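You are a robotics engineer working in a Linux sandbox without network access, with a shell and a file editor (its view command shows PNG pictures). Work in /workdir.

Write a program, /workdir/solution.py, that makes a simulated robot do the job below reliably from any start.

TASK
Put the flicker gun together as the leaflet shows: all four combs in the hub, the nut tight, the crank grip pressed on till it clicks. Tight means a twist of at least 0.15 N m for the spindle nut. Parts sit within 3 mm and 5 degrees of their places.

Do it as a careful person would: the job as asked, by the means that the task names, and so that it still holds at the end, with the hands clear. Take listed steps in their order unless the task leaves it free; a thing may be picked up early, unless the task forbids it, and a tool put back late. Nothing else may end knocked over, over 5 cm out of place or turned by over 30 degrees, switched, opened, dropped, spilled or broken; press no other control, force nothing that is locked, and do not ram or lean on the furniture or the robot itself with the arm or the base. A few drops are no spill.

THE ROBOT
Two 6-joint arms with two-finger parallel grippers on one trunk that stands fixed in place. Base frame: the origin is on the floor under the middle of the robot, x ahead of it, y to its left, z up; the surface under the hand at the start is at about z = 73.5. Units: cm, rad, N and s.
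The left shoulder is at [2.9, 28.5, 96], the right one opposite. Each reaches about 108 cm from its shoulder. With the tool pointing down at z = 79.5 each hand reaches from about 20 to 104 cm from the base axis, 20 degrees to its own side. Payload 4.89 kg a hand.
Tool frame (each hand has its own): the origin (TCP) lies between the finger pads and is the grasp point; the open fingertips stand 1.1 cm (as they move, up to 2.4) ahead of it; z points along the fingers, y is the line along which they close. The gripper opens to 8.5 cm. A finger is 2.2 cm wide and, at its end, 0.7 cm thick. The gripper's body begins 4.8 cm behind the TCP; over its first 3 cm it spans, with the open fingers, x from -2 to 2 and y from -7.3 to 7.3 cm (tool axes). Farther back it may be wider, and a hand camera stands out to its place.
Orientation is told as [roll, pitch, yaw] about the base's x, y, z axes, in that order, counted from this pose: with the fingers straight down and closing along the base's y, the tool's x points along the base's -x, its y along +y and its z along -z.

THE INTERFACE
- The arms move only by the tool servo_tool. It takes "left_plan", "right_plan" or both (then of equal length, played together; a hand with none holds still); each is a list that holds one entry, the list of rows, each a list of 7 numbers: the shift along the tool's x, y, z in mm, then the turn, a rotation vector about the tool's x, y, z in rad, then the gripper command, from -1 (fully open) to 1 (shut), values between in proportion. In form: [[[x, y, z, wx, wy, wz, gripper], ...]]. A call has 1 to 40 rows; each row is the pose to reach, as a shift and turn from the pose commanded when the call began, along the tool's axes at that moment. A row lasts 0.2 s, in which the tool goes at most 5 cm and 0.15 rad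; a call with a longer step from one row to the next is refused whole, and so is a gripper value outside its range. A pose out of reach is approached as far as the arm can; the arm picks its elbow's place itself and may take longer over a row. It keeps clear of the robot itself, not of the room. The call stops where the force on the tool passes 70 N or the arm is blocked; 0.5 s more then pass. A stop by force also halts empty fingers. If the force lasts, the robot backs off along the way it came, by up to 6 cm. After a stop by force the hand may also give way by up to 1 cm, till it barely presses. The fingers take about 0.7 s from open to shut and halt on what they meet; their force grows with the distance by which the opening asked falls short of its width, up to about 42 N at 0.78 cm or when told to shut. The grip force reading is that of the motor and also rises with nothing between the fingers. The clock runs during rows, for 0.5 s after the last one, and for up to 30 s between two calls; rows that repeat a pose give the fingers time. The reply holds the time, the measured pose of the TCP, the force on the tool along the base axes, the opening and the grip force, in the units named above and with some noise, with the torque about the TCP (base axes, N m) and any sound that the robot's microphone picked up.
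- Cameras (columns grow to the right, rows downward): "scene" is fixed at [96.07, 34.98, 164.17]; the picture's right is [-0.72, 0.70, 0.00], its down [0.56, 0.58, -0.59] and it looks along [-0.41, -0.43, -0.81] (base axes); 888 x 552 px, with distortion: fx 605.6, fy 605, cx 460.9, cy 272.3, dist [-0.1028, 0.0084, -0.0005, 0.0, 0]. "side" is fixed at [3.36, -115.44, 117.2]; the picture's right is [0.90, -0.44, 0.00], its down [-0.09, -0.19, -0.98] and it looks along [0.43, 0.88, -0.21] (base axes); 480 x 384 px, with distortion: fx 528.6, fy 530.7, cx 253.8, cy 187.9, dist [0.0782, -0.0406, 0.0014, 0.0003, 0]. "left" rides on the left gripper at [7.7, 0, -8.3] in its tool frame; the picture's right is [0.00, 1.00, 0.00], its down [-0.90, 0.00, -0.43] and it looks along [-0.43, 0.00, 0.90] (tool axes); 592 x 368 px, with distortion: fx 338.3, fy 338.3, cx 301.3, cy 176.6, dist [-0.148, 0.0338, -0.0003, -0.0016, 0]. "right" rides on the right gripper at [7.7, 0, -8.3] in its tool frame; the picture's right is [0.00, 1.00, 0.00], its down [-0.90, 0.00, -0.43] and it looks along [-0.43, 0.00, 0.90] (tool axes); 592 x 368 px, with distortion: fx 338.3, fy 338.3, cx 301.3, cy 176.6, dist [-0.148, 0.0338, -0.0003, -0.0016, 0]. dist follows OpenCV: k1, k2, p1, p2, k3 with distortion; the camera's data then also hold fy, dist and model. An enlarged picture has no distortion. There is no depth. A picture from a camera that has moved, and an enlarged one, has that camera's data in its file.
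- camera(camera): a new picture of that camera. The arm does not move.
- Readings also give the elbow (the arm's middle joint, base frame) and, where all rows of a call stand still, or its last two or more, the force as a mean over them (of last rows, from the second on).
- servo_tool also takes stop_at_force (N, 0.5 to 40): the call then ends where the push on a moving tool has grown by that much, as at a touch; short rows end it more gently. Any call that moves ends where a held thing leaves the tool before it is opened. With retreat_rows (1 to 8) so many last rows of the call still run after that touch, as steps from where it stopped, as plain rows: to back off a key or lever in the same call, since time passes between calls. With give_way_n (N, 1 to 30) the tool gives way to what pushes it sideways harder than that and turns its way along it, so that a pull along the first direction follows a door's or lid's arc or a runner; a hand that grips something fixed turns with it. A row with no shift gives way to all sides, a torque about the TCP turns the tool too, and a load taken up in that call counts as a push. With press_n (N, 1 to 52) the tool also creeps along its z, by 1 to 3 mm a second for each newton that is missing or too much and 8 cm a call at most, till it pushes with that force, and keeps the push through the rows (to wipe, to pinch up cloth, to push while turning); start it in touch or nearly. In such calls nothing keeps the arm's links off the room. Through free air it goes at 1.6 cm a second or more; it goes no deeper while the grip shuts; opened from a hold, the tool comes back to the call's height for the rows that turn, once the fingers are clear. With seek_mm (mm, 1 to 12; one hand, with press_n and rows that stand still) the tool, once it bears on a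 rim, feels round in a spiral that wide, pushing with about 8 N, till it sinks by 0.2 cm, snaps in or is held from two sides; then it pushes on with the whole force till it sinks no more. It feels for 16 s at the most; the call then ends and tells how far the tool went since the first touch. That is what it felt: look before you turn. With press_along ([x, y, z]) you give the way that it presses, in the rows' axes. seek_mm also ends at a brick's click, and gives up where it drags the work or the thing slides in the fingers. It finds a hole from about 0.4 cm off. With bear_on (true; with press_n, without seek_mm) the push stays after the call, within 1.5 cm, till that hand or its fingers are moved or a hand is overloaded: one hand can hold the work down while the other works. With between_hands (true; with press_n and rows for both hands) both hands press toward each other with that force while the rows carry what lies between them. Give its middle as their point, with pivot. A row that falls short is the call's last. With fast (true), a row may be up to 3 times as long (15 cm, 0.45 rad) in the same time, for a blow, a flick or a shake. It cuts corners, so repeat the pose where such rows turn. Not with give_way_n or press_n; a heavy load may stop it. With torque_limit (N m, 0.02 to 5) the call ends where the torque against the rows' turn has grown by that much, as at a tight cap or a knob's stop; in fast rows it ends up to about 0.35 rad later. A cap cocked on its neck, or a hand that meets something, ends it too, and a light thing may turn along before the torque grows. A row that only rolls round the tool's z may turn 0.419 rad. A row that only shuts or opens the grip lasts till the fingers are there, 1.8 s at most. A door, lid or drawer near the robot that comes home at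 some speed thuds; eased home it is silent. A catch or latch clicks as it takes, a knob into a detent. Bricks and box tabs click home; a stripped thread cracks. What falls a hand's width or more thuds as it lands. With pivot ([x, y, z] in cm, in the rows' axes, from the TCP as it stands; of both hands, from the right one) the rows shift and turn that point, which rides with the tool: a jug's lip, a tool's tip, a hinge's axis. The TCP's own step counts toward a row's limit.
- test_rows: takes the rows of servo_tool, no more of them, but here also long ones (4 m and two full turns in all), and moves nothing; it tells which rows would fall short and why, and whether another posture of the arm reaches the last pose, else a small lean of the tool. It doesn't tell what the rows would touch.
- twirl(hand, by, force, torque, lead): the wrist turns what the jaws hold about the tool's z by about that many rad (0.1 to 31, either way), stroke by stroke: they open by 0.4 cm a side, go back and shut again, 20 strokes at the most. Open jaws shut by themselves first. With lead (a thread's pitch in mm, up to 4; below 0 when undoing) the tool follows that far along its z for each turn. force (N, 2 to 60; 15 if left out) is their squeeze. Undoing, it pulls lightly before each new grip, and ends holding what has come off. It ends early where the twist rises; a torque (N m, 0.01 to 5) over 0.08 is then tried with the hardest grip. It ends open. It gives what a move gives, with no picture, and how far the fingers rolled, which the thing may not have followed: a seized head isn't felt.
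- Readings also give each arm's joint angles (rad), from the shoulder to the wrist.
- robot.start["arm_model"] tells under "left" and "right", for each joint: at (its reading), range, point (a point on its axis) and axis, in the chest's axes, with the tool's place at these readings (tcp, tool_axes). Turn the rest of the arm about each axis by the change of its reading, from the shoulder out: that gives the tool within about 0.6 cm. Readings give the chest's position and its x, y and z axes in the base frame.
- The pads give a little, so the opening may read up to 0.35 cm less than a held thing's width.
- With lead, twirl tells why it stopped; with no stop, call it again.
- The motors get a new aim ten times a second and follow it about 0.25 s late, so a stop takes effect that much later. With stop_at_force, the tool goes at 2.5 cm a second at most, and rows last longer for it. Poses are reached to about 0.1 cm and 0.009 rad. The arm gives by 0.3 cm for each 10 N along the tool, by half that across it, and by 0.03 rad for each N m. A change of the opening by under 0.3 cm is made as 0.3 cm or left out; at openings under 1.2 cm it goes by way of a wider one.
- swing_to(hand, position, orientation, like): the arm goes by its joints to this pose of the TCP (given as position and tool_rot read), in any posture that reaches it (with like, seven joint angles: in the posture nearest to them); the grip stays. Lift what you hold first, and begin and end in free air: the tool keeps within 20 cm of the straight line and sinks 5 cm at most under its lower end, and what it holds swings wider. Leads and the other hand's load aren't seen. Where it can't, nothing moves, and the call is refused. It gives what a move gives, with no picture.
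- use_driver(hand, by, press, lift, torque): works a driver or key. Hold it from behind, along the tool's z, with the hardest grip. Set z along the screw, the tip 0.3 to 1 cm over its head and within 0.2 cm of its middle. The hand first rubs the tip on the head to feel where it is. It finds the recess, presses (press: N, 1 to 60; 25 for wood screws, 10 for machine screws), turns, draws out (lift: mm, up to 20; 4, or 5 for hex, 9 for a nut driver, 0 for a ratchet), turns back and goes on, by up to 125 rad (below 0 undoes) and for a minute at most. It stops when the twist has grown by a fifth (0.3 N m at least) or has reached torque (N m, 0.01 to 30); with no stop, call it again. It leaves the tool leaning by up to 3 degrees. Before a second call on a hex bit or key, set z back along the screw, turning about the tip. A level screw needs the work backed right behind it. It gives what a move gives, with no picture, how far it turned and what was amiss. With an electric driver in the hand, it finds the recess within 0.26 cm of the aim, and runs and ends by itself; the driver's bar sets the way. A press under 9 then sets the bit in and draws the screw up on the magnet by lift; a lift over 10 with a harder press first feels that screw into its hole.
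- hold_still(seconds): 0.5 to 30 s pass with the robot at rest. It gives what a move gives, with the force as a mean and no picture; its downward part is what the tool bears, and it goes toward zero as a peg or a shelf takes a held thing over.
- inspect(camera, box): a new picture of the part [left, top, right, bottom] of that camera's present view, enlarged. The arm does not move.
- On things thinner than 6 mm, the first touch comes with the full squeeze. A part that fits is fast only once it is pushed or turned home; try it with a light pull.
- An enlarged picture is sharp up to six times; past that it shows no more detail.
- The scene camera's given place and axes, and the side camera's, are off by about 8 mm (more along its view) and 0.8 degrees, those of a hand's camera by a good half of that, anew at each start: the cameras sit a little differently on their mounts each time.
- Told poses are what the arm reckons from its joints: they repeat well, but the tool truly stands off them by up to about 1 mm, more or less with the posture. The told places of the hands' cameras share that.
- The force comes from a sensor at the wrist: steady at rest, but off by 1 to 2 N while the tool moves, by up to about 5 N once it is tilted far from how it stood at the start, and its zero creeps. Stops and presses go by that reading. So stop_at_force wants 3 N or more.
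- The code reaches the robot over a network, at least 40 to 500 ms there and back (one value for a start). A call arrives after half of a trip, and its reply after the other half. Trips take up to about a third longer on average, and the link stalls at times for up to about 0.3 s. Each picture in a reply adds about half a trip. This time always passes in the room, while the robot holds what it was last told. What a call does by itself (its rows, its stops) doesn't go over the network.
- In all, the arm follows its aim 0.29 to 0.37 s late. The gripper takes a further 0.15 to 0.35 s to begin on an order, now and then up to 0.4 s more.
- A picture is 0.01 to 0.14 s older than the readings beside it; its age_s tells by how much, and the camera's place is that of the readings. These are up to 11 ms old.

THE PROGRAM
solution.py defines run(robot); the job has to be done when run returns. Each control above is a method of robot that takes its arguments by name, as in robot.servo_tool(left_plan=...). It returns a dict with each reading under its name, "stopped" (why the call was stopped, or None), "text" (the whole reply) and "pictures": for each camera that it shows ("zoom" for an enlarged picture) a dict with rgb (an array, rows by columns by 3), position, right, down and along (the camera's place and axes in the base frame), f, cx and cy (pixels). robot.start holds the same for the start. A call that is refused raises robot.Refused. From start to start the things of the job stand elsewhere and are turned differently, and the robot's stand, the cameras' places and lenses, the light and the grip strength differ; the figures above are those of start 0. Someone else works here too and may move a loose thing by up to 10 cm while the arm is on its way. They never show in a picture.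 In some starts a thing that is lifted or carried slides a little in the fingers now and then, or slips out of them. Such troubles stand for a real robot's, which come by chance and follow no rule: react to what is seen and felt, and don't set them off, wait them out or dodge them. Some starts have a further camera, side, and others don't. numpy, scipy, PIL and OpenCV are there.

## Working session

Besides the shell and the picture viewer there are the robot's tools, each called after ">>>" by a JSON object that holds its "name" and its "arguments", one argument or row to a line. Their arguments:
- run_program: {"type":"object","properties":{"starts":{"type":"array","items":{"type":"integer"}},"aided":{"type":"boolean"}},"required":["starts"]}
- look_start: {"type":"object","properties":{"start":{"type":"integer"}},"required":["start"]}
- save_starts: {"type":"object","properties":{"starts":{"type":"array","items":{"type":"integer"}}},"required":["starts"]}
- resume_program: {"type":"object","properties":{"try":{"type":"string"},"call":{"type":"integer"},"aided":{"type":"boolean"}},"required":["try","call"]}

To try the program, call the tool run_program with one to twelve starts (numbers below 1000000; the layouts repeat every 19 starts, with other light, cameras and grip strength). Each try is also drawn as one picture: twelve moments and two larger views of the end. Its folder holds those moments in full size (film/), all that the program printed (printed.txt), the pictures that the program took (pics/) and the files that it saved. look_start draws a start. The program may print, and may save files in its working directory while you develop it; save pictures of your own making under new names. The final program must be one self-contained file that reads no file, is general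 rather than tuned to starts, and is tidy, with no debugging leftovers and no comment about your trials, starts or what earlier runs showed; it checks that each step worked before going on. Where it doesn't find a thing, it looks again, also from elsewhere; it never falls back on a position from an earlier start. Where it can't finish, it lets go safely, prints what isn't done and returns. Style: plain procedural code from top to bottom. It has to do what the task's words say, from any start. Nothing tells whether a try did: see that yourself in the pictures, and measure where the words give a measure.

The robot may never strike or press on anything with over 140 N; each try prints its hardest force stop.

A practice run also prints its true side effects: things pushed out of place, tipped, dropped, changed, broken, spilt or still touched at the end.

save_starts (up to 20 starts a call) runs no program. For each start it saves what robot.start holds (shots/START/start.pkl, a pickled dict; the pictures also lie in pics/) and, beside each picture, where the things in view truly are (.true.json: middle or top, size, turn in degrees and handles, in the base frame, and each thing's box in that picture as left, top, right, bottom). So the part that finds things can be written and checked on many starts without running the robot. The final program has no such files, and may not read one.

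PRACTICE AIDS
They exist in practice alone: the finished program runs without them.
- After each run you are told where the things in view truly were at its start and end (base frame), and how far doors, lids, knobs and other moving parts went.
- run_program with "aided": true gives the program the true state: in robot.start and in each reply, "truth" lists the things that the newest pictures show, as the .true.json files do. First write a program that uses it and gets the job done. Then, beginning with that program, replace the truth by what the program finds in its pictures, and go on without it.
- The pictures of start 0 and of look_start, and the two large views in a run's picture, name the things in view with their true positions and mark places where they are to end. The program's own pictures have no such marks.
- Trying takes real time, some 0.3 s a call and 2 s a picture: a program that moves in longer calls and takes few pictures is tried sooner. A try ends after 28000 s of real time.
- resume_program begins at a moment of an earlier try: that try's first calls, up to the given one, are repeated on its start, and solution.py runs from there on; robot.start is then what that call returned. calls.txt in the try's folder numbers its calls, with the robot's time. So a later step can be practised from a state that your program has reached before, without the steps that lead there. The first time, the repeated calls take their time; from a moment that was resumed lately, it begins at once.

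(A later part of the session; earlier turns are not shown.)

View /workdir/runs/028_start138/film.png

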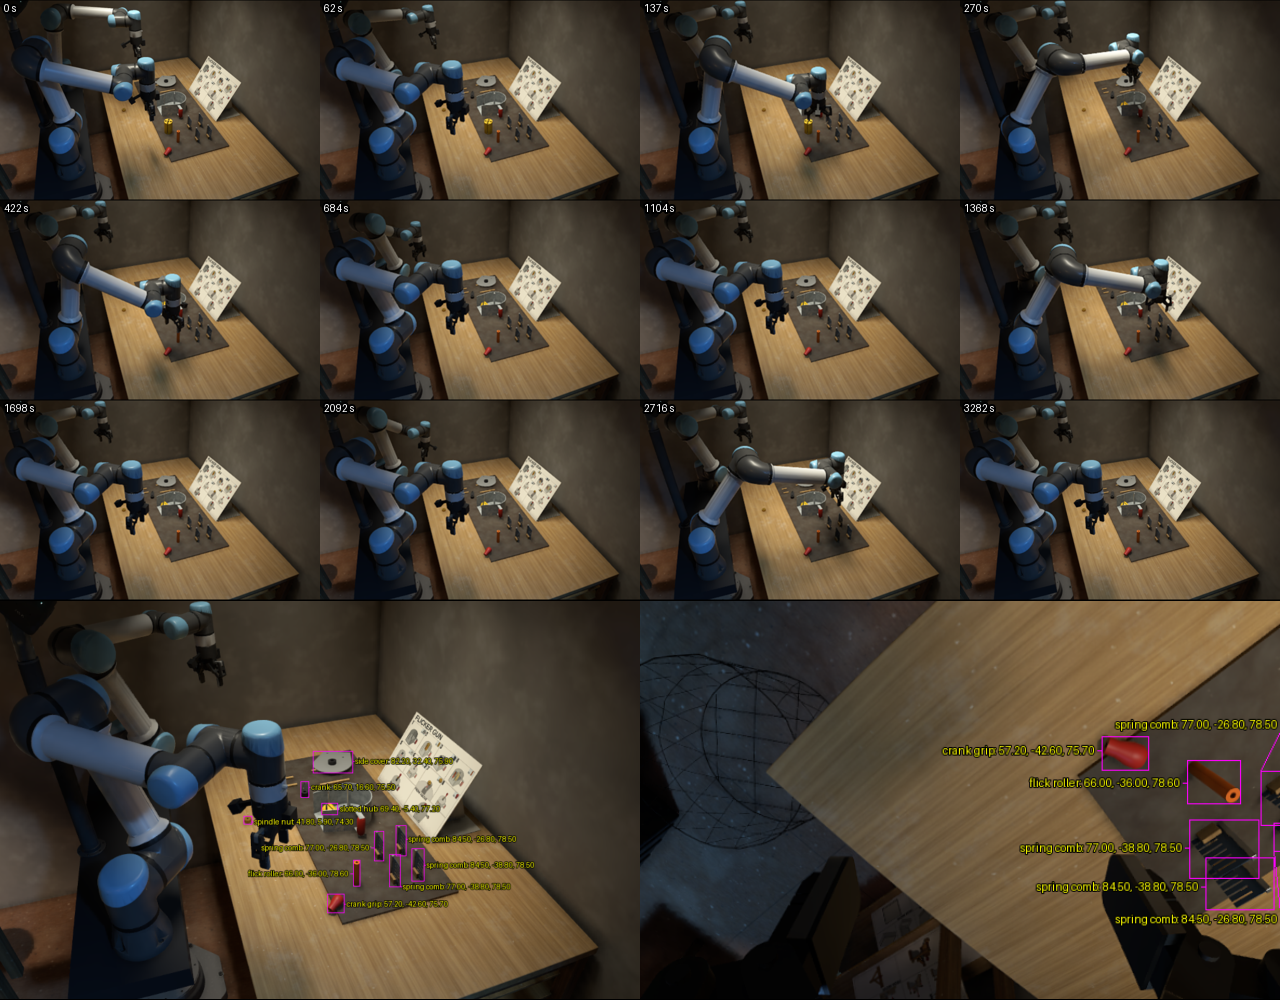

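View /workdir/runs/028_start133/film.png

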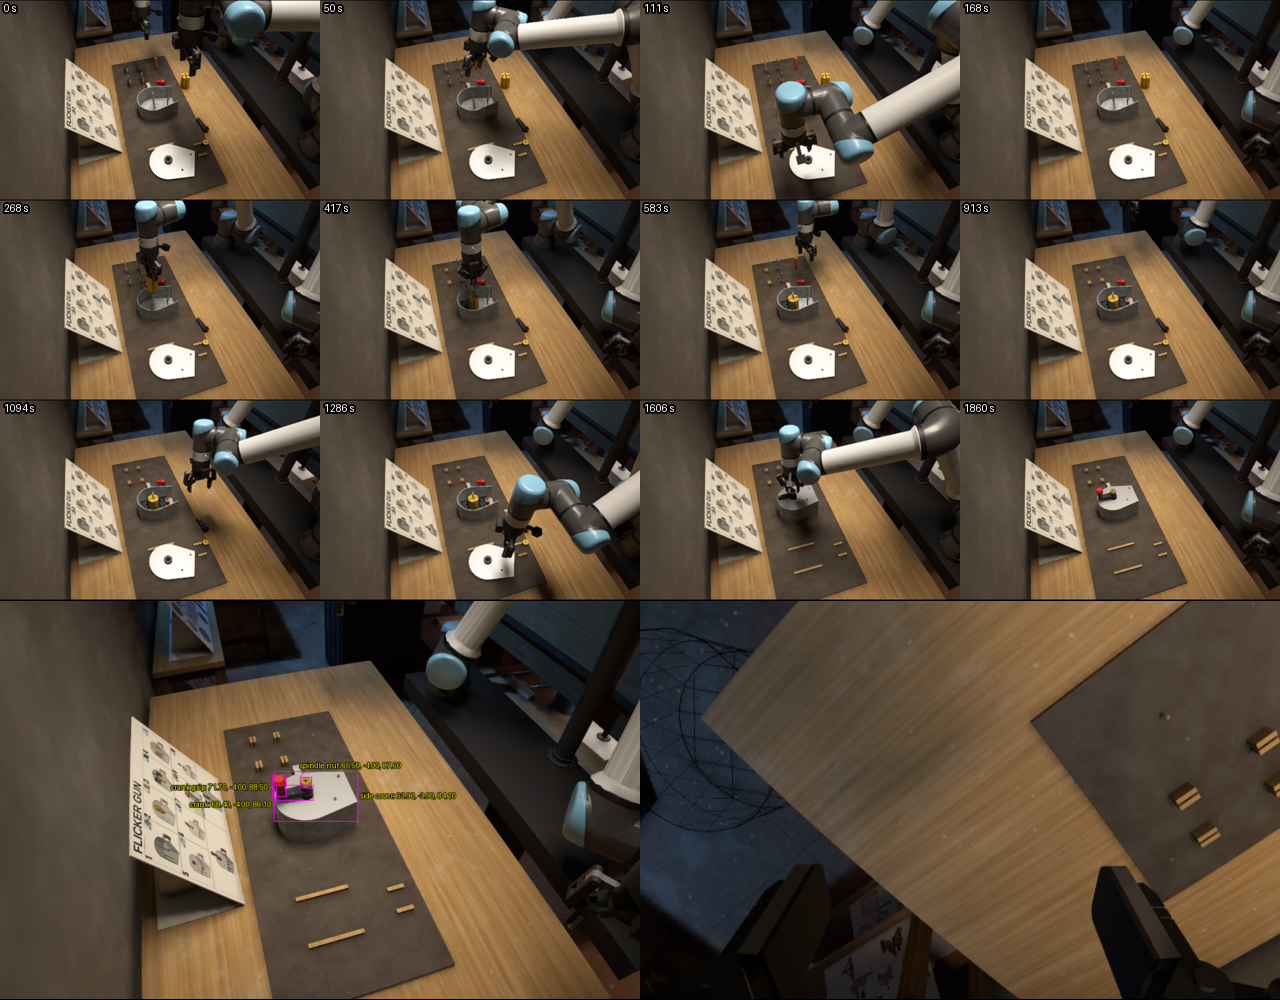

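```bash
cd /workdir && head -70 runs/028_start138/calls.txt | cut -c1-220; ls runs/028_start138/pics | head -60
```

```text
1 0.1 s camera
2 0.3 s camera
3 4.2 s servo_tool
4 6.4 s servo_tool
5 6.5 s inspect
6 8.9 s servo_tool
7 9.0 s inspect
8 11.3 s servo_tool
9 11.4 s inspect
10 15.2 s servo_tool
11 15.3 s inspect
12 17.6 s servo_tool
13 17.7 s inspect
14 20.2 s servo_tool
15 20.3 s inspect
16 24.5 s servo_tool
17 26.8 s servo_tool
18 26.9 s inspect
19 29.4 s servo_tool
20 29.5 s inspect
21 31.7 s servo_tool
22 31.8 s inspect
23 36.5 s servo_tool
24 36.6 s inspect
25 41.0 s servo_tool
26 41.2 s inspect
27 45.0 s servo_tool
28 45.1 s inspect
29 50.5 s servo_tool
30 54.4 s servo_tool
31 54.6 s inspect
32 61.7 s servo_tool
33 63.6 s servo_tool
34 68.0 s servo_tool
35 68.1 s inspect
36 72.0 s servo_tool
37 72.1 s inspect
38 75.9 s servo_tool
39 76.0 s inspect
40 81.5 s servo_tool
41 85.4 s servo_tool
42 85.5 s inspect
43 88.2 s servo_tool
44 88.2 s inspect
45 92.1 s servo_tool
46 92.2 s inspect
47 99.2 s servo_tool
48 103.1 s servo_tool
49 104.3 s servo_tool
50 104.4 s inspect
51 108.2 s servo_tool
52 109.2 s servo_tool
53 109.3 s inspect
54 114.6 s servo_tool
55 118.0 s servo_tool
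56 118.1 s inspect
57 121.9 s servo_tool
58 122.0 s inspect
59 125.8 s servo_tool
60 125.9 s inspect
61 129.8 s servo_tool
62 129.9 s inspect
63 132.7 s servo_tool
64 132.8 s inspect
65 136.6 s servo_tool
66 136.7 s inspect
67 142.3 s servo_tool
68 146.3 s servo_tool
69 147.8 s servo_tool
70 147.9 s inspect
000_left.json
000_left.png
000_right.json
000_right.png
000_scene.json
000_scene.png
000_side.json
000_side.png
001_left.json
001_left.png
002_right.json
002_right.png
006_zoom.json
006_zoom.png
008_zoom.json
008_zoom.png
010_zoom.json
010_zoom.png
013_zoom.json
013_zoom.png
016_zoom.json
016_zoom.png
018_zoom.json
018_zoom.png
022_zoom.json
022_zoom.png
024_zoom.json
024_zoom.png
027_zoom.json
027_zoom.png
029_zoom.json
029_zoom.png
032_zoom.json
032_zoom.png
034_zoom.json
034_zoom.png
038_zoom.json
038_zoom.png
044_zoom.json
044_zoom.png
046_zoom.json
046_zoom.png
049_zoom.json
049_zoom.png
053_zoom.json
053_zoom.png
056_zoom.json
056_zoom.png
058_zoom.json
058_zoom.png
063_zoom.json
063_zoom.png
067_zoom.json
067_zoom.png
071_zoom.json
071_zoom.png
074_zoom.json
074_zoom.png
076_zoom.json
076_zoom.png
```

```bash
cd /workdir && sed -n 520,1000p solution.py
```

```text
    axes = Rotation.from_euler("xyz", reading(hand, "tool_rot")).as_matrix()
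    return frame(reading(hand, "position"), axes) @ DOWN


def wrist(hand, point, direction):
    """For a TCP and the way the fingers point: the arm's stretch, the wrist's outward axis and its joints' places."""
    last = point - 24.2 * direction
    x, y, _ = np.moveaxis(last - state[hand]["shoulder"], -1, 0)
    bearing = np.arctan2(y, x) + SIDE[hand] * np.arcsin(np.minimum(13.4 / np.hypot(x, y), 1))
    across = np.stack([-np.sin(bearing), np.cos(bearing), 0 * bearing], -1)
    outward = unit(np.cross(direction, across))
    first = last - 10 * outward + SIDE[hand] * 13.4 * across
    return norm(first - state[hand]["shoulder"], axis=-1), outward, np.stack([first, last - 10 * outward, last], -2)


def wrist_roll(hand, tool):
    outward = wrist(hand, tool[..., :3, 3], tool[..., :3, 2])[1]
    return np.arctan2((outward * tool[..., :3, 1]).sum(-1), -(outward * tool[..., :3, 0]).sum(-1))


def strain(hand, tools):
    """How awkward each of these tool poses is for the arm; infinite where the arm can't take it."""
    stretch, _, joints = wrist(hand, tools[..., :3, 3], tools[..., :3, 2])
    roll, tilt = wrist_roll(hand, tools), np.arccos(np.clip(-tools[..., 2, 2], -1, 1))
    points = np.concatenate([joints, tools[..., None, :3, 3]], -2)
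    to_other_shoulder = norm(points[..., :2] - state[hand]["shoulder"][:2] * [1, -1], axis=-1).min(-1)
    possible = ((stretch < MAX_STRETCH) & (stretch > 18) & (np.abs(roll) < MAX_ROLL) & (tilt < MAX_TILT)
                & (points[..., 0].min(-1) > 17) & (to_other_shoulder > 32) & (joints[..., 2].min(-1) > TABLE + 9))
    cost = (tilt / 0.6) ** 2 + (np.maximum(stretch - 77, 0) / 6) ** 2 + 0.2 * (roll / MAX_ROLL) ** 2
    return np.where(possible, cost, np.inf)


def posed(hand, point, lean, roll):
    """The tool pose with this lean and wrist roll, leaned outward as much more as it takes to reach the point."""
    for _ in range(120):
        direction = -turn(*lean)[:3, 2]
        stretch, outward, _ = wrist(hand, point, direction)
        if stretch < MAX_STRETCH + 0.3:
            break
        lean = lean + 0.005 * unit(np.cross(outward, UP))
    x = -outward * np.cos(roll) - np.cross(direction, outward) * np.sin(roll)
    return frame(point, np.c_[x, np.cross(direction, x), direction])


def path(hand, start, goal, step):
    """Tool poses on the line from start to goal; the wrist turns the way that stays inside its range."""
    ends = np.array([[*pose[:3, 3], *lean_of(-pose[:3, 2]), wrist_roll(hand, pose)] for pose in (start, goal)])
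    count = int(norm(goal[:3, 3] - start[:3, 3]) / step) + 1
    while True:
        poses = [posed(hand, p[:3], p[3:6], p[6]) for p in np.linspace(*ends, count + 1)[1:]]
        widest = max(norm(rotvec(inv(a) @ b)) for a, b in zip([start] + poses, poses))
        if widest < 0.135 or count > 80:
            return poses
        count = int(count * widest / 0.13) + 1


def rows_for(hand, start, poses):
    steps = [inv(start) @ pose for pose in poses]
    return [[[*map(float, 10 * s[:3, 3]), *map(float, rotvec(s)), state[hand]["grip"]] for s in steps]]


def follow(hand, poses, **options):
    """Play the poses in as many calls as they take; gives the reason if the arm was stopped."""
    start, stopped = tool_pose(hand), None
    while poses and not stopped:
        turned = np.cumsum([norm(rotvec(inv(a) @ b)) for a, b in zip([start] + poses, poses)])
        count = min(int((turned < 2.9).sum()), 40)
        stopped = call("servo_tool", **{hand + "_plan": rows_for(hand, start, poses[:count])}, **options)["stopped"]
        start, poses = poses[count - 1], poses[count:]
    return stopped


def move(hand, goal, step=3.5, **options):
    return follow(hand, path(hand, tool_pose(hand), goal, step), **options)


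def rise(hand, height, step=1.0, **options):
    return move(hand, shift(0, 0, height) @ tool_pose(hand), step, **options)


def lower(hand, depth, slow_at, force):
    """Go straight down until the force has grown by so much, gently near the depths at which a touch is expected."""
    depths, start = [0.05], tool_pose(hand)
    while depths[-1] < depth:
        gentle = any(-0.8 < depths[-1] - touch < 0.25 for touch in slow_at)
        depths.append(min(depths[-1] + (0.07 if gentle else 0.3), depth))
    return follow(hand, [shift(0, 0, -d) @ start for d in depths], stop_at_force=force)


def set_opening(hand, opening):
    grip = float(np.clip(1 - 2 * opening / FULL_OPENING, -1, 1))
    if grip != state[hand]["grip"]:
        state[hand]["grip"] = grip
        follow(hand, [tool_pose(hand)])


def hand_points(hand):
    """Corners of the hand and points of what it holds, in the tool frame."""
    points = np.vstack(gripper_corners(float(reading(hand, "width"))))
    held = state[hand]["held"]
    return np.vstack([points, points_of(held["name"], held["pose"])]) if held else points


def travel(hand, goal):
    """Go to the goal with the hand and its load above everything on the table on the way."""
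    start, points = tool_pose(hand), hand_points(hand)
    hang = max(pose[2, 3] - apply(pose, points)[:, 2].min() for pose in [start] + path(hand, start, goal, 10))
    poses, height = [start], ceiling() + hang
    for end in (start, goal):
        above = shift(0, 0, max(height - end[2, 3], 0)) @ end
        poses += path(hand, poses[-1], above, 3.5)
    stopped = follow(hand, poses[1:] + poses[-1:])
    if not stopped and above[2, 3] > goal[2, 3] + 0.1:
        stopped = move(hand, goal, 1.0, stop_at_force=12)
    miss = norm(reading(hand, "position") - goal[:3, 3])
    if miss > 1.5 and not stopped:
        reached = np.argmin([norm(pose[:3, 3] - reading(hand, "position")) for pose in poses])
        move(hand, poses[max(reached - 3, 0)], 1.0, stop_at_force=12)
    if miss > 1.5 or stopped:
        raise Trouble(f"the {hand} arm stopped {miss:.1f} cm short of its goal: {stopped}")


def park(hand):
    rest = posed(hand, np.array([40.0, 53 * SIDE[hand], 108]), np.zeros(3), 0)
    if norm(reading(hand, "position") - rest[:3, 3]) > 3:
        travel(hand, rest)


def use(hand):
    """Make room for this hand."""
    for other in SIDE:
        if other != hand:
            park(other)


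def settle(hand, goal, point=(0, 0, 0), within=0.03):
    """Correct the pose until a point of the tool frame is at its goal sideways, leaned if the reach asks for it."""
    leaned = posed(hand, goal[:3, 3], lean_of(-goal[:3, 2]), wrist_roll(hand, goal))
    goal = shift(*(apply(goal, point) - apply(leaned, point))) @ leaned
    for _ in range(5):
        now = tool_pose(hand)
        miss = apply(goal, point) - apply(now, point)
        angle = norm(rotvec(inv(now) @ goal))
        if norm(miss[:2]) < within and abs(miss[2]) < 0.12 and angle < 0.009:
            break
        move(hand, goal if angle >= 0.009 else shift(*miss) @ now)


def look(hand, points, margin=0.0):
    """An enlarged picture that frames the points, with the margin in cm around them."""
    lens = state[hand]["lens"]
    size = np.array(lens["rgb"].shape[1::-1])
    local = apply(inv(tool_pose(hand) @ state[hand]["mount"]), np.reshape(points, (-1, 3)))
    depth = np.maximum(local[:, 2:], 1)
    rays = np.clip(local[:, :2] / depth, -1.1, 1.1)
    r2 = (rays ** 2).sum(1, keepdims=True)
    k1, k2 = lens["dist"][:2]
    pixels = rays * (1 + k1 * r2 + k2 * r2 ** 2) * lens["f"] + [lens["cx"], lens["cy"]]
    rim = margin * lens["f"] / depth
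    low, high = np.clip((pixels - rim).min(0), 0, size), np.clip((pixels + rim).max(0), 0, size)
    half = np.clip(((high - low) / size).max(), 0.2, 1) * size / 2
    centre = np.clip((low + high) / 2, half, size - half)
    bounds = [int(round(v)) for v in (*(centre - half), *(centre + half))]
    picture = call("inspect", camera=hand, box=bounds)["pictures"]["zoom"]
    tool, fingers = tool_pose(hand), gripper_hulls(round(float(reading(hand, "width")), 1))[:6]
    return {"rgb": picture["rgb"], "size": np.array(picture["rgb"].shape[1::-1]), "f": picture["f"],
            "centre": np.array([picture["cx"], picture["cy"]]), "hand": hand, "tool": tool,
            "camera": tool @ state[hand]["mount"], "blockers": moved_hulls(fingers, tool), **gradients(picture["rgb"])}


def behind(view, things):
    """The view, with these things taken to hide what lies behind them."""
    return {**view, "blockers": view["blockers"] + hulls_of(things)}


def viewpoint(point, distance, yaw, slant):
    """The tool pose whose camera looks at the point from that far, slanted from the vertical."""
    tool = pointing(point, yaw, CAMERA_PITCH - slant)
    return shift(*(point - apply(tool @ CAMERA, [0, 0, distance]))) @ tool


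# ---------------------------------------------------------------- choosing grasps and viewpoints
# A thing is a dict with its name and pose. The parts fitted so far have their poses in the drum's frame.

# The least and the greatest x and y, in the board's frame, that are free: the table stands in a corner of the room.
ROOM = np.array([[-150, -92], [45, 78]])


def gun_parts():
    parts = [{"name": part["name"], "pose": state["drum"] @ part["pose"]} for part in state["fitted"]]
    return [{"name": "drum", "pose": state["drum"]}] + parts


def other_things(thing=None):
    return gun_parts() + [other for other in state["loose"] if other is not thing]


def forget(thing):
    state["loose"] = [other for other in state["loose"] if other is not thing]


def centre_of(thing):
    return apply(thing["pose"], middle(MODELS[thing["name"]]))


def ceiling():
    """A height that clears everything on the table."""
    things = other_things() if "drum" in state else []
    return max([TABLE + 16] + [points_of(thing["name"], thing["pose"])[:, 2].max() + 1.5 for thing in things])


def past_edge(points):
    """How far the points lie outside the board; negative on it."""
    return (np.abs(apply(inv(state["board"]), points)[..., :2]) - BOARD_OUTLINE[2]).max(-1)


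def floor_under(points):
    return state["board"][2, 3] - BOARD_THICKNESS * (past_edge(points) > 0.15)


def wall_gap(points):
    """How far the points are from the bounds of the room round the table."""
    local = apply(inv(state["board"]), points)[:, :2]
    return min((local - ROOM[0]).min(), (ROOM[1] - local).min())


def obstacles(things):
    """Points that fill the things, the board's fittings and the leaflet's place."""
    fittings = MODELS["board"]["edges"][:, :3]
    points = np.vstack([apply(thing["pose"], MODELS[thing["name"]]["edges"][:, :3]) for thing in things]
                       + [apply(state["board"], fittings[fittings[:, 2] > 0.1])])
    points = points[np.argsort(-points[:, 2])]
    tops = points[np.unique(np.round(points[:, :2] / 0.3), axis=0, return_index=True)[1]]
    columns = np.vstack([tops - depth * UP for depth in range(18)])
    leaflet = [[20 + x, y, 1.5 * x] for x in np.arange(0, 19, 1.5) for y in range(-45, 46, 3)]
    return np.vstack([columns[columns[:, 2] > state["board"][2, 3] - 0.5], apply(state["board"], leaflet)])


def gap(points, hulls):
    return min((points @ planes[:, :3].T + planes[:, 3]).max(1).min(initial=9) for planes in hulls)


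def crowding(hand, tool, openings, cloud, least=0.2):
    """How tight it is for the hand at this pose; infinite where it would touch something."""
    corners = apply(tool, np.vstack([piece for opening in openings for piece in gripper_corners(opening)]))
    too_low = max(least - 0.05 - (corners[:, 2] - floor_under(corners)).min(), 0)
    if too_low > 0.2:
        return np.inf
    local = apply(inv(tool), cloud)
    local = local[(np.abs(local - [2, 0, -8]) < [11, 10, 13]).all(1)]
    joints = wrist(hand, tool[:3, 3], tool[:3, 2])[2]
    room = min(*(gap(local, gripper_hulls(opening)) for opening in openings),
               norm(cloud[::4, None] - joints, axis=2).min() - 8.5, wall_gap(corners), wall_gap(joints) - 6.5)
    return np.inf if room < least else 0.8 * max(1 + least - room, 0) ** 2 + 25 * too_low


# For each part: its width between the pads and the opening to take it with. A comb that has fallen over is
# taken by its spine.
WIDTHS = {"hub": (5.0, 6.6), "comb": (0.2, 2.0), "spine": (0.8, 2.0), "roller": (1.8, 3.4), "cover": (3.15, 5.2),
          "crank": (2.7, 4.4), "nut": (2.65, 4.2), "grip": (3.1, 4.7)}
# For each part: the lowest place on it for a fingertip, the steepest pitch of the hand on it, and the holds,
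# best first. A hold is the point (x, z) that the fingers close on and how far their tips pass it.
HOLDS = {"hub": (0, 1.1, [(0, 7.0, 1.1), (0, 7.3, 0.6)]),
         "comb": (0, 0.55, [(2.4, 6.6, 1.3), (2.4, 7.2, 1.2), (3.1, 7.5, 0.9), (3.7, 7.7, 0.7)]),
         "roller": (0, 1.1, [(0, 7.2, 1.2), (0, 6.5, 0.2), (0, 6.5, -0.1)]),
         "cover": (0.45, 0.3, [(0, 1.2, 0.65), (0, 1.2, 0.45)]),
         "crank": (0.1, 0.4, [(0, 0.9, 0.6), (1.8, 0.7, 0.4), (0, 1.2, 0.3)]),
         "nut": (0.1, 1.1, [(0, 1.1, 0.65), (0, 1.1, 0.4), (0, 1.2, 0.25)]),
         "grip": (0, 1.1, [(0, 3.7, 1.1), (0, 3.7, 0.75), (0, 3.8, 0.4)])}


@lru_cache(None)
def holds_on(name):
    """Tool poses in the part's frame, closing along its y, that leave the part itself clear; and their costs."""
    (width, opening), (lowest, steepest, holds) = WIDTHS[name], HOLDS[name]
    poses, costs = [], []
    for rank, (x, z, depth) in enumerate(holds):
        for pitch in 0.09 * np.arange(-(steepest // 0.09), steepest // 0.09 + 1):
            for yaw in (0, PI) if name in ("comb", "crank") else (0,):
                pose = pointing([x, 0, z], yaw, pitch) @ shift(0, 0, depth - fingertip(width))
                body = apply(inv(pose), MODELS[name]["edges"][:, :3])
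                if (apply(pose, gripper_corners(width)[0])[:, 2].min() > lowest
                        and gap(body, gripper_hulls(opening)) > 0.25):
                    poses.append(pose)
                    costs.append(0.5 * rank + (3.0 if name == "comb" and yaw else 0))
    return np.array(poses), np.array(costs)


def spine_holds():
    """Tool poses that pinch a comb's spine from one side, with a corner of a fingertip on the fin; and their costs.

    The comb's lean in the fingers shows best with the camera over its top end.
    """
    choices = [(side, pitch, z, yaw) for side in (1, -1) for pitch in np.arange(0.65, 1.1, 0.07)
               for z in (3.0, 4.5, 6.0) for yaw in (0, PI)]
    poses = [shift(0, side * (0.03 + 1.12 * np.cos(pitch)), z) @ turn(-side * pitch, 0, 0)
             @ pointing([0, 0, fingertip(0.8)], yaw + PI / 2) for side, pitch, z, yaw in choices]
    return np.array(poses), np.array([0.3 * pose[2, 3] + 2 * (pose[2, 0] < 0) + 2 * (pose[2, 3] < 4) for pose in poses])


def grasps_on(thing):
    """Which of the widths applies, the tool poses in the thing's frame, and their costs."""
    name, upward = thing["name"], thing["pose"][2, :3]
    if name == "comb" and abs(upward[1]) > 0.7:
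        return "spine", *spine_holds()
    poses, costs = holds_on(name)
    if name in ("comb", "crank"):
        return name, poses, costs
    angles = np.arctan2(upward[1], upward[0]) + np.arange(24) * PI / 12
    if name == "cover":
        angles = (np.arange(8) + 0.5) * PI / 4
    return name, np.concatenate([turn(0, 0, angle) @ poses for angle in angles]), np.tile(costs, len(angles))


def nearer_hand(point):
    return min(SIDE, key=lambda hand: norm(point - state[hand]["shoulder"]))


def fingertips(tools, opening):
    """The two fingertips of a hand at each of these poses, as columns."""
    return (tools @ np.transpose([[0, side * opening / 2, fingertip(opening), 1] for side in (1, -1)]))[..., :3, :]


def plan(thing, cloud, goals, approach, square_on=False):
    """The easiest way to move the thing to one of the goals, coming down on it from approach above; or None."""
    kind, grasps, costs = grasps_on(thing)
    width, opening = WIDTHS[kind]
    picks, puts = thing["pose"] @ grasps, np.array(goals)[:, None] @ grasps
    slope = np.abs(picks[:, 2, 1])
    costs = costs + np.where(slope > 0.72, np.inf, 8 * slope ** 2 * (tilt_of(thing["pose"]) > 0.6))
    for point in state["blocked"]:
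        costs = costs + 2 * np.exp(-((fingertips(picks, opening) - point[:, None]) ** 2).sum(1)).sum(1)
    if square_on:
        costs = np.where(grasps[:, 2, 2] < -0.9999, costs, np.inf)
    favourite, best, least = nearer_hand(centre_of(thing)), None, np.inf
    for hand in sorted(SIDE, key=lambda side: side != favourite):
        totals = (costs + 0.6 * (hand != favourite) + strain(hand, shift(0, 0, 2) @ picks)
                  + strain(hand, shift(0, 0, approach) @ puts))
        at_pick, weighed = {}, 0
        for index in np.argsort(totals, axis=None):
            goal, grasp = np.unravel_index(index, totals.shape)
            if totals[goal, grasp] >= least or weighed > 600:
                break
            if grasp not in at_pick:
                at_pick[grasp] = crowding(hand, picks[grasp], (width, opening), cloud)
            total = totals[goal, grasp] + at_pick[grasp]
            if total < least:
                weighed += 1
                total += 0.5 * crowding(hand, puts[goal, grasp], (width, width + 1.1), cloud)
            if total < least:
                least = total
                best = {"cost": total, "hand": hand, "kind": kind, "grasp": grasps[grasp], "pose": thing["pose"],
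                        "goal": goals[goal]}
    return best


def plan_either_end(thing, goals, approach, square_on=False):
    name, poses, cloud = thing["name"], [thing["pose"]], obstacles(other_things(thing))
    if name in ("hub", "comb", "roller") and "seat" not in thing:
        poses.append(thing["pose"] @ turned_about([0, 0, middle(MODELS[name])[2]], PI, 0, 0))
    plans = [plan({"name": name, "pose": pose}, cloud, goals, approach, square_on) for pose in poses]
    return min(filter(None, plans), key=lambda found: found["cost"], default=None)


def free_place():
    """A clear, level place on the table or the board that both hands reach well."""
    grid = np.mgrid[42:70, -35:36, 0:1].reshape(3, -1).T
    room = cKDTree(obstacles(other_things())[:, :2]).query(grid[:, :2])[0]
    scores = np.minimum(room, 14) + 3 * np.minimum(np.abs(past_edge(grid)), 5) - 0.1 * norm(grid - [54, 0, 0], axis=1)
    return grid[scores.argmax()]


def viewpoints(hand, points, distance, slants, things):
    """Tool poses, well apart, from which the camera has a clear view of the points; others after each survey."""
    centre, cloud, hulls, chosen = points.mean(0), obstacles(things), hulls_of(things), []
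    choices = [(yaw, slant, far) for yaw in np.arange(16) * PI / 8 for slant in (0.15, 0.3, 0.45, 0.6, 0.75, 0.9)
               for far in (1, 1.25, 1.6)]
    tools = np.array([viewpoint(centre, distance * far, yaw, slant) for yaw, slant, far in choices])
    yaw, slant, far = np.transpose(choices)
    effort = (strain(hand, tools) + 3 * (far - 1) + np.where(tools[:, 2, 3] < TABLE + 12.5, np.inf, 0)
              + 0.1 * np.abs(wrist_roll(hand, tools) - wrist_roll(hand, tool_pose(hand)))
              + 0.4 * (state["surveys"] > 1) * np.cos(yaw + 2.4 * state["surveys"]))
    for wanted in slants:
        costs = effort + 8 * (slant - wanted) ** 2
        for tool in chosen:
            apart = Rotation.from_matrix((inv(tool) @ tools)[:, :3, :3]).magnitude()
            costs = costs + 2 * np.maximum(1.6 - apart, 0) ** 2
        best, least = None, np.inf
        for index in np.argsort(costs):
            if costs[index] >= least:
                break
            cost = costs[index] + crowding(hand, tools[index], (FULL_OPENING,), cloud, 2.0)
            if cost < least:
                cost += 6 * hidden(points[::len(points) // 30 + 1], (tools[index] @ CAMERA)[:3, 3], hulls).mean()
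            if cost < least:
                best, least = tools[index], cost
        if best is not None:
            chosen.append(best)
    return chosen


# ---------------------------------------------------------------- finding things

# The order of the leaflet.
STEPS = ["hub", "comb", "comb", "comb", "comb", "roller", "cover", "crank", "nut", "grip"]
# Heights above its seat at which a part first meets something on its way down.
ENTRIES = {"hub": (13.2, 12.0), "comb": (8.4,), "roller": (9.7,), "cover": (4.6, 3.4, 1.1), "crank": (2.9, 1.7),
           "nut": (1.1,), "grip": (1.2,)}
# What sets each part off from the table and the board: weights of log red, green and blue, the least width
# with which it shows, and the height of its middle. The parts are looked for in this order.
LOOKS = {"cover": ((-1, 0.4, 1), 14, 1), "hub": ((-1, 2, -1), 5, 4), "grip": ((1, -2, 1), 3, 2),
         "roller": ((1.5, -0.5, -1), 2, 3), "nut": ((-0.6, 1.9, -1), 2, 1.5), "comb": ((-1, 0, 1), 2.5, 3.5),
         "crank": ((-1, 0, 1), 2.5, 1.5)}
# The support from close by above which a part is taken to be seen, loose and on the gun.
SURE = {"cover": 0.72, "hub": 0.55, "grip": 0.55, "roller": 0.62, "nut": 0.55, "comb": 0.47, "crank": 0.5}
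SURE_ON_GUN = {"cover": 0.74, "hub": 0.45, "grip": 0.5, "roller": 0.5, "nut": 0.55, "comb": 0.42, "crank": 0.38}
# The ways in which each part can rest, upright first, as turns about its x and y.
RESTS = {"hub": [(0, 0), (0, PI / 2)], "comb": [(0, 0.044), (PI / 2, 0.075), (0, -PI / 2)],
         "roller": [(0, 0), (0, PI / 2)], "cover": [(0, 0)], "crank": [(0, 0)],
         "nut": [(0, 0), (0, 0.75), (0, PI / 2), (0, PI)], "grip": [(0, 0), (0, 1.5), (0, PI)]}
# The ways in which a part can lean on something.
LEANS = {"comb": [(PI / 2, -1.15), (PI / 2, -0.6), (PI / 2, 1.1), (0.7, 0), (-0.7, 0)], "roller": [(0, 0.8)],
         "crank": [(0.4, 0), (-0.4, 0), (0, 0.2), (0, -0.2)]}


def next_name():
    return STEPS[len(state["fitted"])]


def fitted(name):
    return [part["pose"] for part in state["fitted"] if part["name"] == name]


def seats_for(name):
    """Every pose in the drum's frame that the next part of this name may take in the gun."""
    quarters = [turn(0, 0, k * PI / 2) for k in range(4)]
    spins = [turn(0, 0, k * PI / 12) for k in range(24)]
    if name == "hub":
        return [shift(0, 0, 0.3) @ quarter for quarter in quarters]
    if name == "comb":
        slots = [fitted("hub")[0] @ quarter @ shift(SLOT_RADIUS, 0, 0) for quarter in quarters]
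        return [slot for slot in slots if all(norm(slot[:3, 3] - comb[:3, 3]) > 1 for comb in fitted("comb"))]
    if name == "roller":
        return [shift(*ROLLER_PIN, 0.3) @ spin for spin in spins]
    if name == "cover":
        return [shift(0, 0, 8.9)]
    if name == "crank":
        return [shift(0, 0, 10.6)]
    if name == "nut":
        return [shift(0, 0, 12.4) @ spin for spin in spins]
    return [fitted("crank")[0] @ shift(*CRANK_PIN, 1.0) @ spin for spin in spins]


def distinct_seats(name):
    """The seats that a picture can tell apart."""
    return seats_for(name)[:4 if name == "comb" else 1]


def hub_twist():
    """How far the hub stands turned within its play on the spindle."""
    return wrap(heading(fitted("hub")[0]), PI / 2)


def gun_model():
    return joined(MODELS["drum"], *[moved(MODELS[part["name"]], part["pose"]) for part in state["fitted"]])


def match_gun(guesses, views, span, leeway, keep):
    """The drum's pose and its support, be the next part on the gun or not."""
    name = next_name()
    models = [gun_model(), joined(gun_model(), moved(MODELS[name], seats_for(name)[0]))]
    return max((match(model, guesses, views, span, leeway, keep) for model in models), key=lambda found: found[1])


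def resting(name, rest, place, yaw):
    """The pose of a part that rests on the table or the board with its middle over this place."""
    pose = (shift(*place[:2], 0) @ turn(0, 0, yaw) @ turn(0, rest[1], 0) @ turn(rest[0], 0, 0)
            @ shift(*-middle(MODELS[name])))
    points = points_of(name, pose)
    return shift(0, 0, (floor_under(points) - points[:, 2]).max()) @ pose
```

```bash
cd /workdir && sed -n 70,115p runs/028_start138/calls.txt | cut -c1-220; ls runs/028_start138/ runs/028_start138/film; ls runs/028_start138/pics | grep png | sed -n 30,60p
```

```text
70 147.9 s inspect
71 151.7 s servo_tool
72 153.0 s servo_tool
73 153.1 s inspect
74 159.6 s servo_tool
75 163.3 s servo_tool
76 163.5 s inspect
77 167.3 s servo_tool
78 167.4 s inspect
79 170.3 s servo_tool
80 170.4 s inspect
81 174.2 s servo_tool
82 174.3 s inspect
83 177.7 s servo_tool
84 177.8 s inspect
85 181.6 s servo_tool
86 181.7 s inspect
87 184.4 s servo_tool
88 184.5 s inspect
89 188.3 s servo_tool
90 188.4 s inspect
91 220.2 s servo_tool
92 224.1 s servo_tool
93 225.1 s servo_tool
94 225.2 s inspect
95 229.0 s servo_tool
96 229.9 s servo_tool
97 230.0 s inspect
98 241.3 s servo_tool
99 244.7 s servo_tool
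100 244.8 s inspect
101 248.6 s servo_tool
102 248.7 s inspect
103 250.3 s servo_tool
104 254.0 s servo_tool
105 255.9 s servo_tool
106 256.1 s inspect
107 258.0 s servo_tool
108 258.9 s servo_tool
109 262.6 s servo_tool
110 264.8 s servo_tool
111 266.9 s servo_tool
112 269.8 s servo_tool
113 271.4 s hold_still
114 273.1 s servo_tool
115 275.0 s servo_tool
runs/028_start138/:
calls.txt
film
film.png
pics
printed.txt
solution.py

runs/028_start138/film:
00_0s.png
01_62s.png
02_137s.png
03_270s.png
04_422s.png
05_684s.png
06_1104s.png
07_1368s.png
08_1698s.png
09_2092s.png
10_2716s.png
11_3282s.png
076_zoom.png
079_zoom.png
081_zoom.png
084_zoom.png
089_zoom.png
092_zoom.png
096_zoom.png
098_zoom.png
1001_zoom.png
1004_zoom.png
1006_zoom.png
1008_zoom.png
1011_zoom.png
1013_zoom.png
1018_zoom.png
101_zoom.png
1021_zoom.png
1023_zoom.png
1025_zoom.png
1028_zoom.png
1030_zoom.png
1033_zoom.png
1035_zoom.png
1038_zoom.png
103_zoom.png
1040_zoom.png
1043_zoom.png
1045_zoom.png
1048_zoom.png
1050_zoom.png
1052_zoom.png
```

```bash
cd /workdir && sed -n 1000,1330p solution.py
```

```text
def resting_guesses(name, place):
    guesses = []
    for rest in RESTS[name] + LEANS.get(name, []):
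        count = {"hub": 6, "roller": 1, "nut": 1, "grip": 1}.get(name, 24) if rest[1] in (0, PI) else 24
        guesses += [resting(name, rest, place, k * PI / 12) for k in range(count)]
    return guesses


def scan():
    """Wide views that cover the table, from other places at each survey."""
    sway, views = (0, 1, -1, 0.5, -0.5)[state["surveys"] % 5], []
    state["surveys"] += 1
    columns, middle_y = [(40, 0.2), (63, 0.35), (86, 0.6)], state["board"][1, 3] if "drum" in state else 0
    for hand, y, stations in (("right", -47, columns), ("right", -2, columns[::-1]), ("left", 42, columns)):
        use(hand)
        set_opening(hand, FULL_OPENING)
        for x, slant in stations:
            point = np.array([x - 3 * abs(sway), middle_y + y + 6 * sway, TABLE + 2])
            travel(hand, viewpoint(point + [7, 0, 0], 46, 0.25 * sway, slant))
            views.append(look(hand, point + box(-14, 14, -29, 29, 0, 0)))
    return views


def tone_of(view, weights):
    return np.log(cv2.GaussianBlur(view["rgb"].astype(np.float32), (0, 0), 1.2) + 6) @ np.float32(weights)


def find_board(views):
    """The board lies where a rectangle of its size is greyer inside than outside."""
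    grid, total = np.mgrid[20:125:0.5, -85:85:0.5, TABLE + 1:TABLE + 2][..., 0].transpose(1, 2, 0), 0
    for view in views:
        pixels, tone = project(view, grid).astype(np.float32), tone_of(view, (-1, 0, 1))
        total += cv2.remap(np.dstack([tone, np.ones_like(tone)]), pixels[..., 0], pixels[..., 1], cv2.INTER_LINEAR)
    tone, found = total[..., 0] / (total[..., 1] + 1e-3), []
    for yaw in np.arange(-0.3, 0.31, 0.03):
        around = apply(turn(0, 0, -yaw), np.mgrid[-35:35.1:0.5, -55:55.1:0.5, 0:1][..., 0].transpose(1, 2, 0))
        outside = (np.abs(around[..., :2]) - BOARD_OUTLINE[2]).max(-1)
        inner, outer = np.abs(outside + 1.5) < 1.2, np.abs(outside - 1.5) < 1.2
        contrast = cv2.filter2D(tone, -1, inner / inner.sum() - outer / outer.sum())
        found.append((contrast.max(), shift(*grid.reshape(-1, 3)[contrast.argmax()]) @ turn(0, 0, yaw)))
    contrast, board = max(found, key=lambda entry: entry[0])
    if contrast < 0.08:
        raise Trouble("the work board isn't seen")
    return board


def find_gun(views):
    """Look for the gun round the place where it was last seen, at first round the middle of the board."""
    last = state.get("drum", state["board"])
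    views = [view for view in views if shows(view, last[:3, 3], 0.55)]
    guesses = [last @ turn(0, 0, yaw) for yaw in np.linspace(-0.6, 0.6, 13)]
    drum, quality = match_gun(guesses, views, (11, 11, 0), LEVEL * [1, 1, 1, 1, 1, 0.1], 4)
    if quality < 0.25:
        raise Trouble("the drum isn't seen")
    state["drum"] = drum


def views_of(hand, points, margin, slants, things):
    """Pictures of the points from a viewpoint at each of these slants."""
    use(hand)
    set_opening(hand, FULL_OPENING)
    views = []
    for tool in viewpoints(hand, points, 26, slants, things):
        travel(hand, tool)
        views.append(look(hand, points, margin))
    return views


def views_of_gun(hand, slants):
    """Pictures of the gun's top that also show the seats of the next part."""
    name = next_name()
    gun, seats = gun_model()["edges"][::5, :3], np.vstack([points_of(name, seat) for seat in distinct_seats(name)])
    gun, seats = gun[gun[:, 2] > 8], seats[seats[:, 2] > 8.3]
    points = apply(state["drum"], np.vstack([gun, np.resize(seats, (max(len(gun), len(seats)), 3))]))
    views = views_of(hand, points, 2.2, slants, other_things())
    if not views:
        raise Trouble(f"the {hand} camera can't be brought to look at the gun")
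    return views


def remounted(view, mount):
    return {**view, "camera": view["tool"] @ mount}


def fit_mount(views, drum, mount):
    """The drum's pose and the camera's mount that explain all the views; a roll of the camera doesn't show in them."""
    model, views = MODELS["drum"], [remounted(view, mount) for view in views]
    stiffness = 1 / np.r_[LEVEL, FREE * [1, 1, 1e-5, 1, 1, 1]] ** 2
    seen = [match(model, [drum], [view], (2.5, 2.5, 0), np.array([0.01, 0.01, 0.1, 1, 1, 1]))[0] for view in views]
    for reach in (3, 3, 3, 3, 2):
        rows, offsets, weights = [], [], []
        for view, own in zip(views, seen):
            points, slopes, found, weight = edge_equations(model, own, view, reach)
            camera = view["tool"] @ mount
            change = view["camera"] @ inv(camera) @ drum @ inv(own)
            offsets.append(found - (slopes * (apply(change, points) - points)).sum(1))
            rows.append(np.c_[np.cross(points - drum[:3, 3], slopes), slopes,
                              -np.cross(points - camera[:3, 3], slopes) @ camera[:3, :3], -slopes @ camera[:3, :3]])
            weights.append(weight)
        rows, offsets, weights = np.vstack(rows), np.concatenate(offsets), np.concatenate(weights)
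        step = robust_solution(rows, offsets, weights, max(reach, np.abs(offsets).mean() * 5), stiffness, np.zeros(12))
        drum = nudged(drum, step[:6], drum[:3, 3])
        mount = mount @ shift(*step[9:]) @ turn(*step[6:9])
    return drum, mount


def calibrate(hand):
    """Find how the camera sits on the hand, and the drum's pose, from views all round the drum."""
    views = views_of_gun(hand, (0.75, 0.3, 0.3, 0.15))
    drum, mount = fit_mount(views, *fit_mount(views, state["drum"], state[hand]["mount"]))
    if min(support(MODELS["drum"], drum, remounted(view, mount)) for view in views) < 0.4:
        raise Trouble(f"the {hand} camera's views of the drum don't agree")
    state[hand].update(mount=mount, calibrated=True)
    state.update(drum=drum, looked_with=hand)


def inspect_gun(hand):
    """Measure afresh, as this hand sees them, the drum's pose and how the parts sit in their play; gives the views."""
    views = views_of_gun(hand, (0.35, 0.6))
    guesses = [state["drum"] @ turn(0, 0, yaw) for yaw in (0, -0.1, 0.1)]
    drum, quality = match_gun(guesses, views, (1.5, 1.5, 0), LEVEL, 2)
    if quality < 0.35:
        raise Trouble("the drum isn't where it was seen")
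    state.update(drum=drum, looked_with=hand)
    for index, part in enumerate(state["fitted"]):
        others = gun_parts()
        del others[index + 1]
        pose, quality = measure_part(part["name"], part["pose"], views, others)
        if quality > SURE[part["name"]]:
            part["pose"] = seated(pose, part["pose"])
    return views


def seated(pose, seat):
    """The measured pose, made level and put at the seat's height."""
    return shift(pose[0, 3], pose[1, 3], seat[2, 3]) @ turn(0, 0, heading(pose))


def measure_part(name, seat, views, others, highest=0.0):
    """The pose in the drum's frame of a part on its seat or up to highest above it, and its support in the views."""
    sunk = [{**other, "pose": shift(0, 0, -0.15) @ other["pose"]} for other in others]
    model, views = COMB_RIM if name == "comb" else MODELS[name], [behind(view, sunk) for view in views]
    views = [view for view in views if visible_edges(model, state["drum"] @ seat, view)[3].sum() > 100] or views
    guesses = [shift(0, 0, height) @ seat for height in np.arange(0, highest + 0.1, 0.3)]
    guesses += [turn(0, 0, twist) @ seat for twist in (-0.12, -0.06, 0.06, 0.12) if name in ("hub", "comb")]
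    leeway, found = np.array([0.02, 0.02, 0.05, 0.05, 0.05, 0.05]), []
    for guess in guesses:
        pose = refine(model, state["drum"] @ guess, views, leeway)
        found.append((inv(state["drum"]) @ pose, mean_support(model, pose, views) - 0.05 * (guess[2, 3] > seat[2, 3])))
    return max(found, key=lambda entry: entry[1])


def find_on_gun(name, views):
    """If the part shows on or above a seat, note it as a loose thing with that seat, and give it."""
    found = [(*measure_part(name, seat, views, gun_parts(), ENTRIES[name][0]), seat) for seat in distinct_seats(name)]
    pose, quality, seat = max(found, key=lambda entry: entry[1])
    if quality < SURE_ON_GUN[name]:
        return None
    state["loose"].append({"name": name, "pose": state["drum"] @ pose, "seat": seat})
    return state["loose"][-1]


def silhouette(view, points):
    """A mask of the picture that is set inside the points' outline."""
    mask = np.zeros(view["rgb"].shape[:2], np.uint8)
    in_front = apply(inv(view["camera"]), points)[:, 2] > 1
    if in_front.any():
        cv2.fillConvexPoly(mask, cv2.convexHull(project(view, points[in_front]).astype(np.int32)), 1)
    return mask


def unexplored(view):
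    """Masks of the board's and of the table's top in the picture, less the fingers and the things that are known."""
    covered = [apply(view["tool"], piece * [1.4, 1, 1] + [0, 0, 0.5]) for piece in gripper_corners(FULL_OPENING)[:6]]
    covered += [apply(state["board"], box(*bounds, 0, height)) for *bounds, height in FITTINGS]
    for thing in other_things():
        points = points_of(thing["name"], thing["pose"])
        covered.append(np.vstack([points, at_height(points[:, :2], TABLE + 0.5)]))
    free = cv2.dilate(np.max([silhouette(view, points) for points in covered], 0), np.ones((7, 7))) == 0
    board, table = (silhouette(view, apply(state["board"], top.reshape(3, -1).T)) > 0
                    for top in (np.mgrid[-18:19:3, -45:46:3, 0:1], np.mgrid[-44:20:3, -75:76:3, -0.9:0]))
    return free & board, free & table & ~board


def blobs(contrast, size):
    """The strength and the middle pixel of the five clearest patches of about this size."""
    response, found = cv2.GaussianBlur(np.maximum(contrast, -0.05), (0, 0), 0.3 * size), []
    while len(found) < 5 and response.max() > 0.03:
        labels = cv2.connectedComponents(np.uint8(response > 0.5 * response.max()))[1]
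        blob = labels == labels.flat[response.argmax()]
        found.append((response.max(), np.argwhere(blob).mean(0)[::-1]))
        response[cv2.dilate(np.uint8(blob), np.ones((int(size) + 5,) * 2)) > 0] = 0
    return found


def sightings(name, views):
    """Places where something of the part's colour and size shows, the likeliest first."""
    (weights, width, height), found, places = LOOKS[name], [], []
    for hand in SIDE:
        own = [(view, tone_of(view, weights), unexplored(view)) for view in views if view["hand"] == hand]
        grounds = [np.median(np.concatenate([tone[masks[k]] for _, tone, masks in own] + [[0]])) for k in (0, 1)]
        for view, tone, masks in own:
            contrast = sum(mask * (tone - np.float32(ground)) for mask, ground in zip(masks, grounds))
            if name != "cover":
                shade = cv2.medianBlur(np.uint8(np.clip(128 + 100 * contrast, 0, 255)), 121)
                contrast -= (np.float32(shade) - 128) / 100
            size = width * view["f"] * -view["camera"][2, 2] / (view["camera"][2, 3] - TABLE)
            found += [(strength, point_at(view, pixel, TABLE + height)) for strength, pixel in blobs(contrast, size)]
    for _, place in sorted(found, key=lambda entry: -entry[0]):
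        if all(norm(place - other) > 3 for other in places):
            places.append(place)
    return places


def search(name, guesses, views, span):
    """Match the guesses, then try tipped and spun versions of the best one for as long as that helps."""
    model = MODELS[name]
    pose, quality = match(model, guesses, views, (span, span, 1.0))
    twists = [(0.2, 0, 0), (-0.2, 0, 0), (0, 0.2, 0), (0, -0.2, 0), (0, 0, 0)]
    twists += [(0, 0, k * PI / 12) for k in range(1, 6) if name == "hub"]
    for _ in range(3):
        guesses = [pose @ turned_about(middle(model), *twist) for twist in twists]
        other, better = match(model, guesses, views, (0.6, 0.6, 0.6), keep=len(twists))
        gain = better - quality
        if gain > 0:
            pose, quality = other, better
        if gain < 0.02:
            break
    return pose, quality


def close_views(hand, thing, margin):
    others = other_things(thing)
    views = views_of(hand, points_of(thing["name"], thing["pose"]), margin, (0.6, 0.5), others)
    return [behind(view, others + [{"name": "board", "pose": state["board"]}]) for view in views]


def is_apart(thing, others):
    return all(norm(centre_of(thing) - centre_of(other)) > 2.5 for other in others)


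def examine(name, guesses, span):
    """Look from close by, and note the part as a loose thing if it is within span of one of the guesses."""
    thing = {"name": name, "pose": guesses[0]}
    views = close_views(nearer_hand(centre_of(thing)), thing, span + 1)
    thing["pose"], quality = search(name, guesses, views, span)
    points = points_of(name, thing["pose"])
    borne = -0.7 < (points[:, 2] - floor_under(points)).min() < 2.5
    if quality > SURE[name] and borne and is_apart(thing, other_things()):
        state["loose"].append(thing)


def missing(name):
    return STEPS.count(name) - sum(thing["name"] == name for thing in other_things())


def likeness(name, place, views):
    """The support that the part's shape finds near the place, in the view that shows it best."""
    views = [behind(view, other_things()) for view in views if shows(view, place, 0.48)]
    guesses = resting_guesses(name, place)
    return max([match(MODELS[name], guesses, [view], (3, 3, 0), keep=3)[1] for view in views], default=0)


def find_loose(name, views):
    """Look for the parts of this name that aren't known: combs in their holders first, then where the colour shows."""
    for x, y in HOLDERS:
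        if name == "comb" and missing(name):
            examine(name, [state["board"] @ shift(x, y, 0) @ turn(0, 0, -PI / 2) @ turn(0, RESTS[name][0][1], 0)], 1.0)
    places = sightings(name, views)[:14] if missing(name) else []
    if name == "crank":  # Its colour is too dull to rank the places by.
        places.sort(key=lambda place: -likeness(name, place, views))
    for place in places[:4 + missing(name)]:
        if missing(name):
            examine(name, resting_guesses(name, place), 4.0)


def find_fallen(name, views):
    """Look for a part that has come to rest inside the drum or on top of the gun."""
    views, gun = [behind(view, gun_parts()) for view in views], hulls_of(gun_parts())
    namesakes = [other for other in other_things() if other["name"] == name]
    for height in (9.2,) if fitted("cover") else (8.8, 0.3):
        for place in apply(state["drum"], at_height(np.vstack([circle(5, sides=6), [-9, 0]]), 0)):
            guesses = [shift(0, 0, height) @ guess for guess in resting_guesses(name, place)]
            pose, quality = search(name, guesses, views, 3.0)
            thing, points = {"name": name, "pose": pose}, points_of(name, pose)
            borne = abs(points[:, 2].min() - state["drum"][2, 3] - height) < 0.35
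            if quality > SURE[name] + 0.13 and borne and gap(points, gun) > -0.25 and is_apart(thing, namesakes):
                state["loose"].append(thing)
                return


def survey(name):
    """Find the gun and all the parts that are still to go on; the next of them, of this name, may be on it already."""
    views = scan()
    state["loose"] = []
    if "drum" not in state:
        state["board"] = find_board(views)
    find_gun(views)
    for hand in SIDE:
        if not state[hand]["calibrated"]:
            calibrate(hand)
    gun_views = inspect_gun(state["looked_with"])
    find_on_gun(name, gun_views)
    views = [remounted(view, state[view["hand"]]["mount"]) for view in views]
    state["board"][2, 3] = state["drum"][2, 3]
    state["board"] = match(MODELS["board"], [state["board"]], views, (0, 0, 0), LEVEL * [1, 1, 0.3, 1, 1, 0.003])[0]
    for part in LOOKS:
        find_loose(part, views)
    if missing(name):
        find_fallen(name, gun_views)


# ---------------------------------------------------------------- taking and fitting parts

# A part that stops within this height of its seat has passed everything that it could catch on.
HOME = {"hub": 3.0, "comb": 3.0, "roller": 3.0, "cover": 0.55, "crank": 1.0, "nut": 0.9, "grip": 0.7}
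# How far a comb moves sideways before it takes the hub along, and the angle by which the hub may stand turned.
SLOT_PLAY, MAX_TWIST = 0.08, 0.055
ATTEMPTS = 12


def check_width(hand):
    held, width = state[hand]["held"], reading(hand, "width")
    if abs(width - held["width"]) > min(0.4, 0.6 * held["width"]):
        raise Trouble(f"the fingers read {width} cm, so they don't hold the {held['name']} properly")


def take(thing, choice):
    """Look at the thing with the chosen hand and shut the fingers on it."""
```

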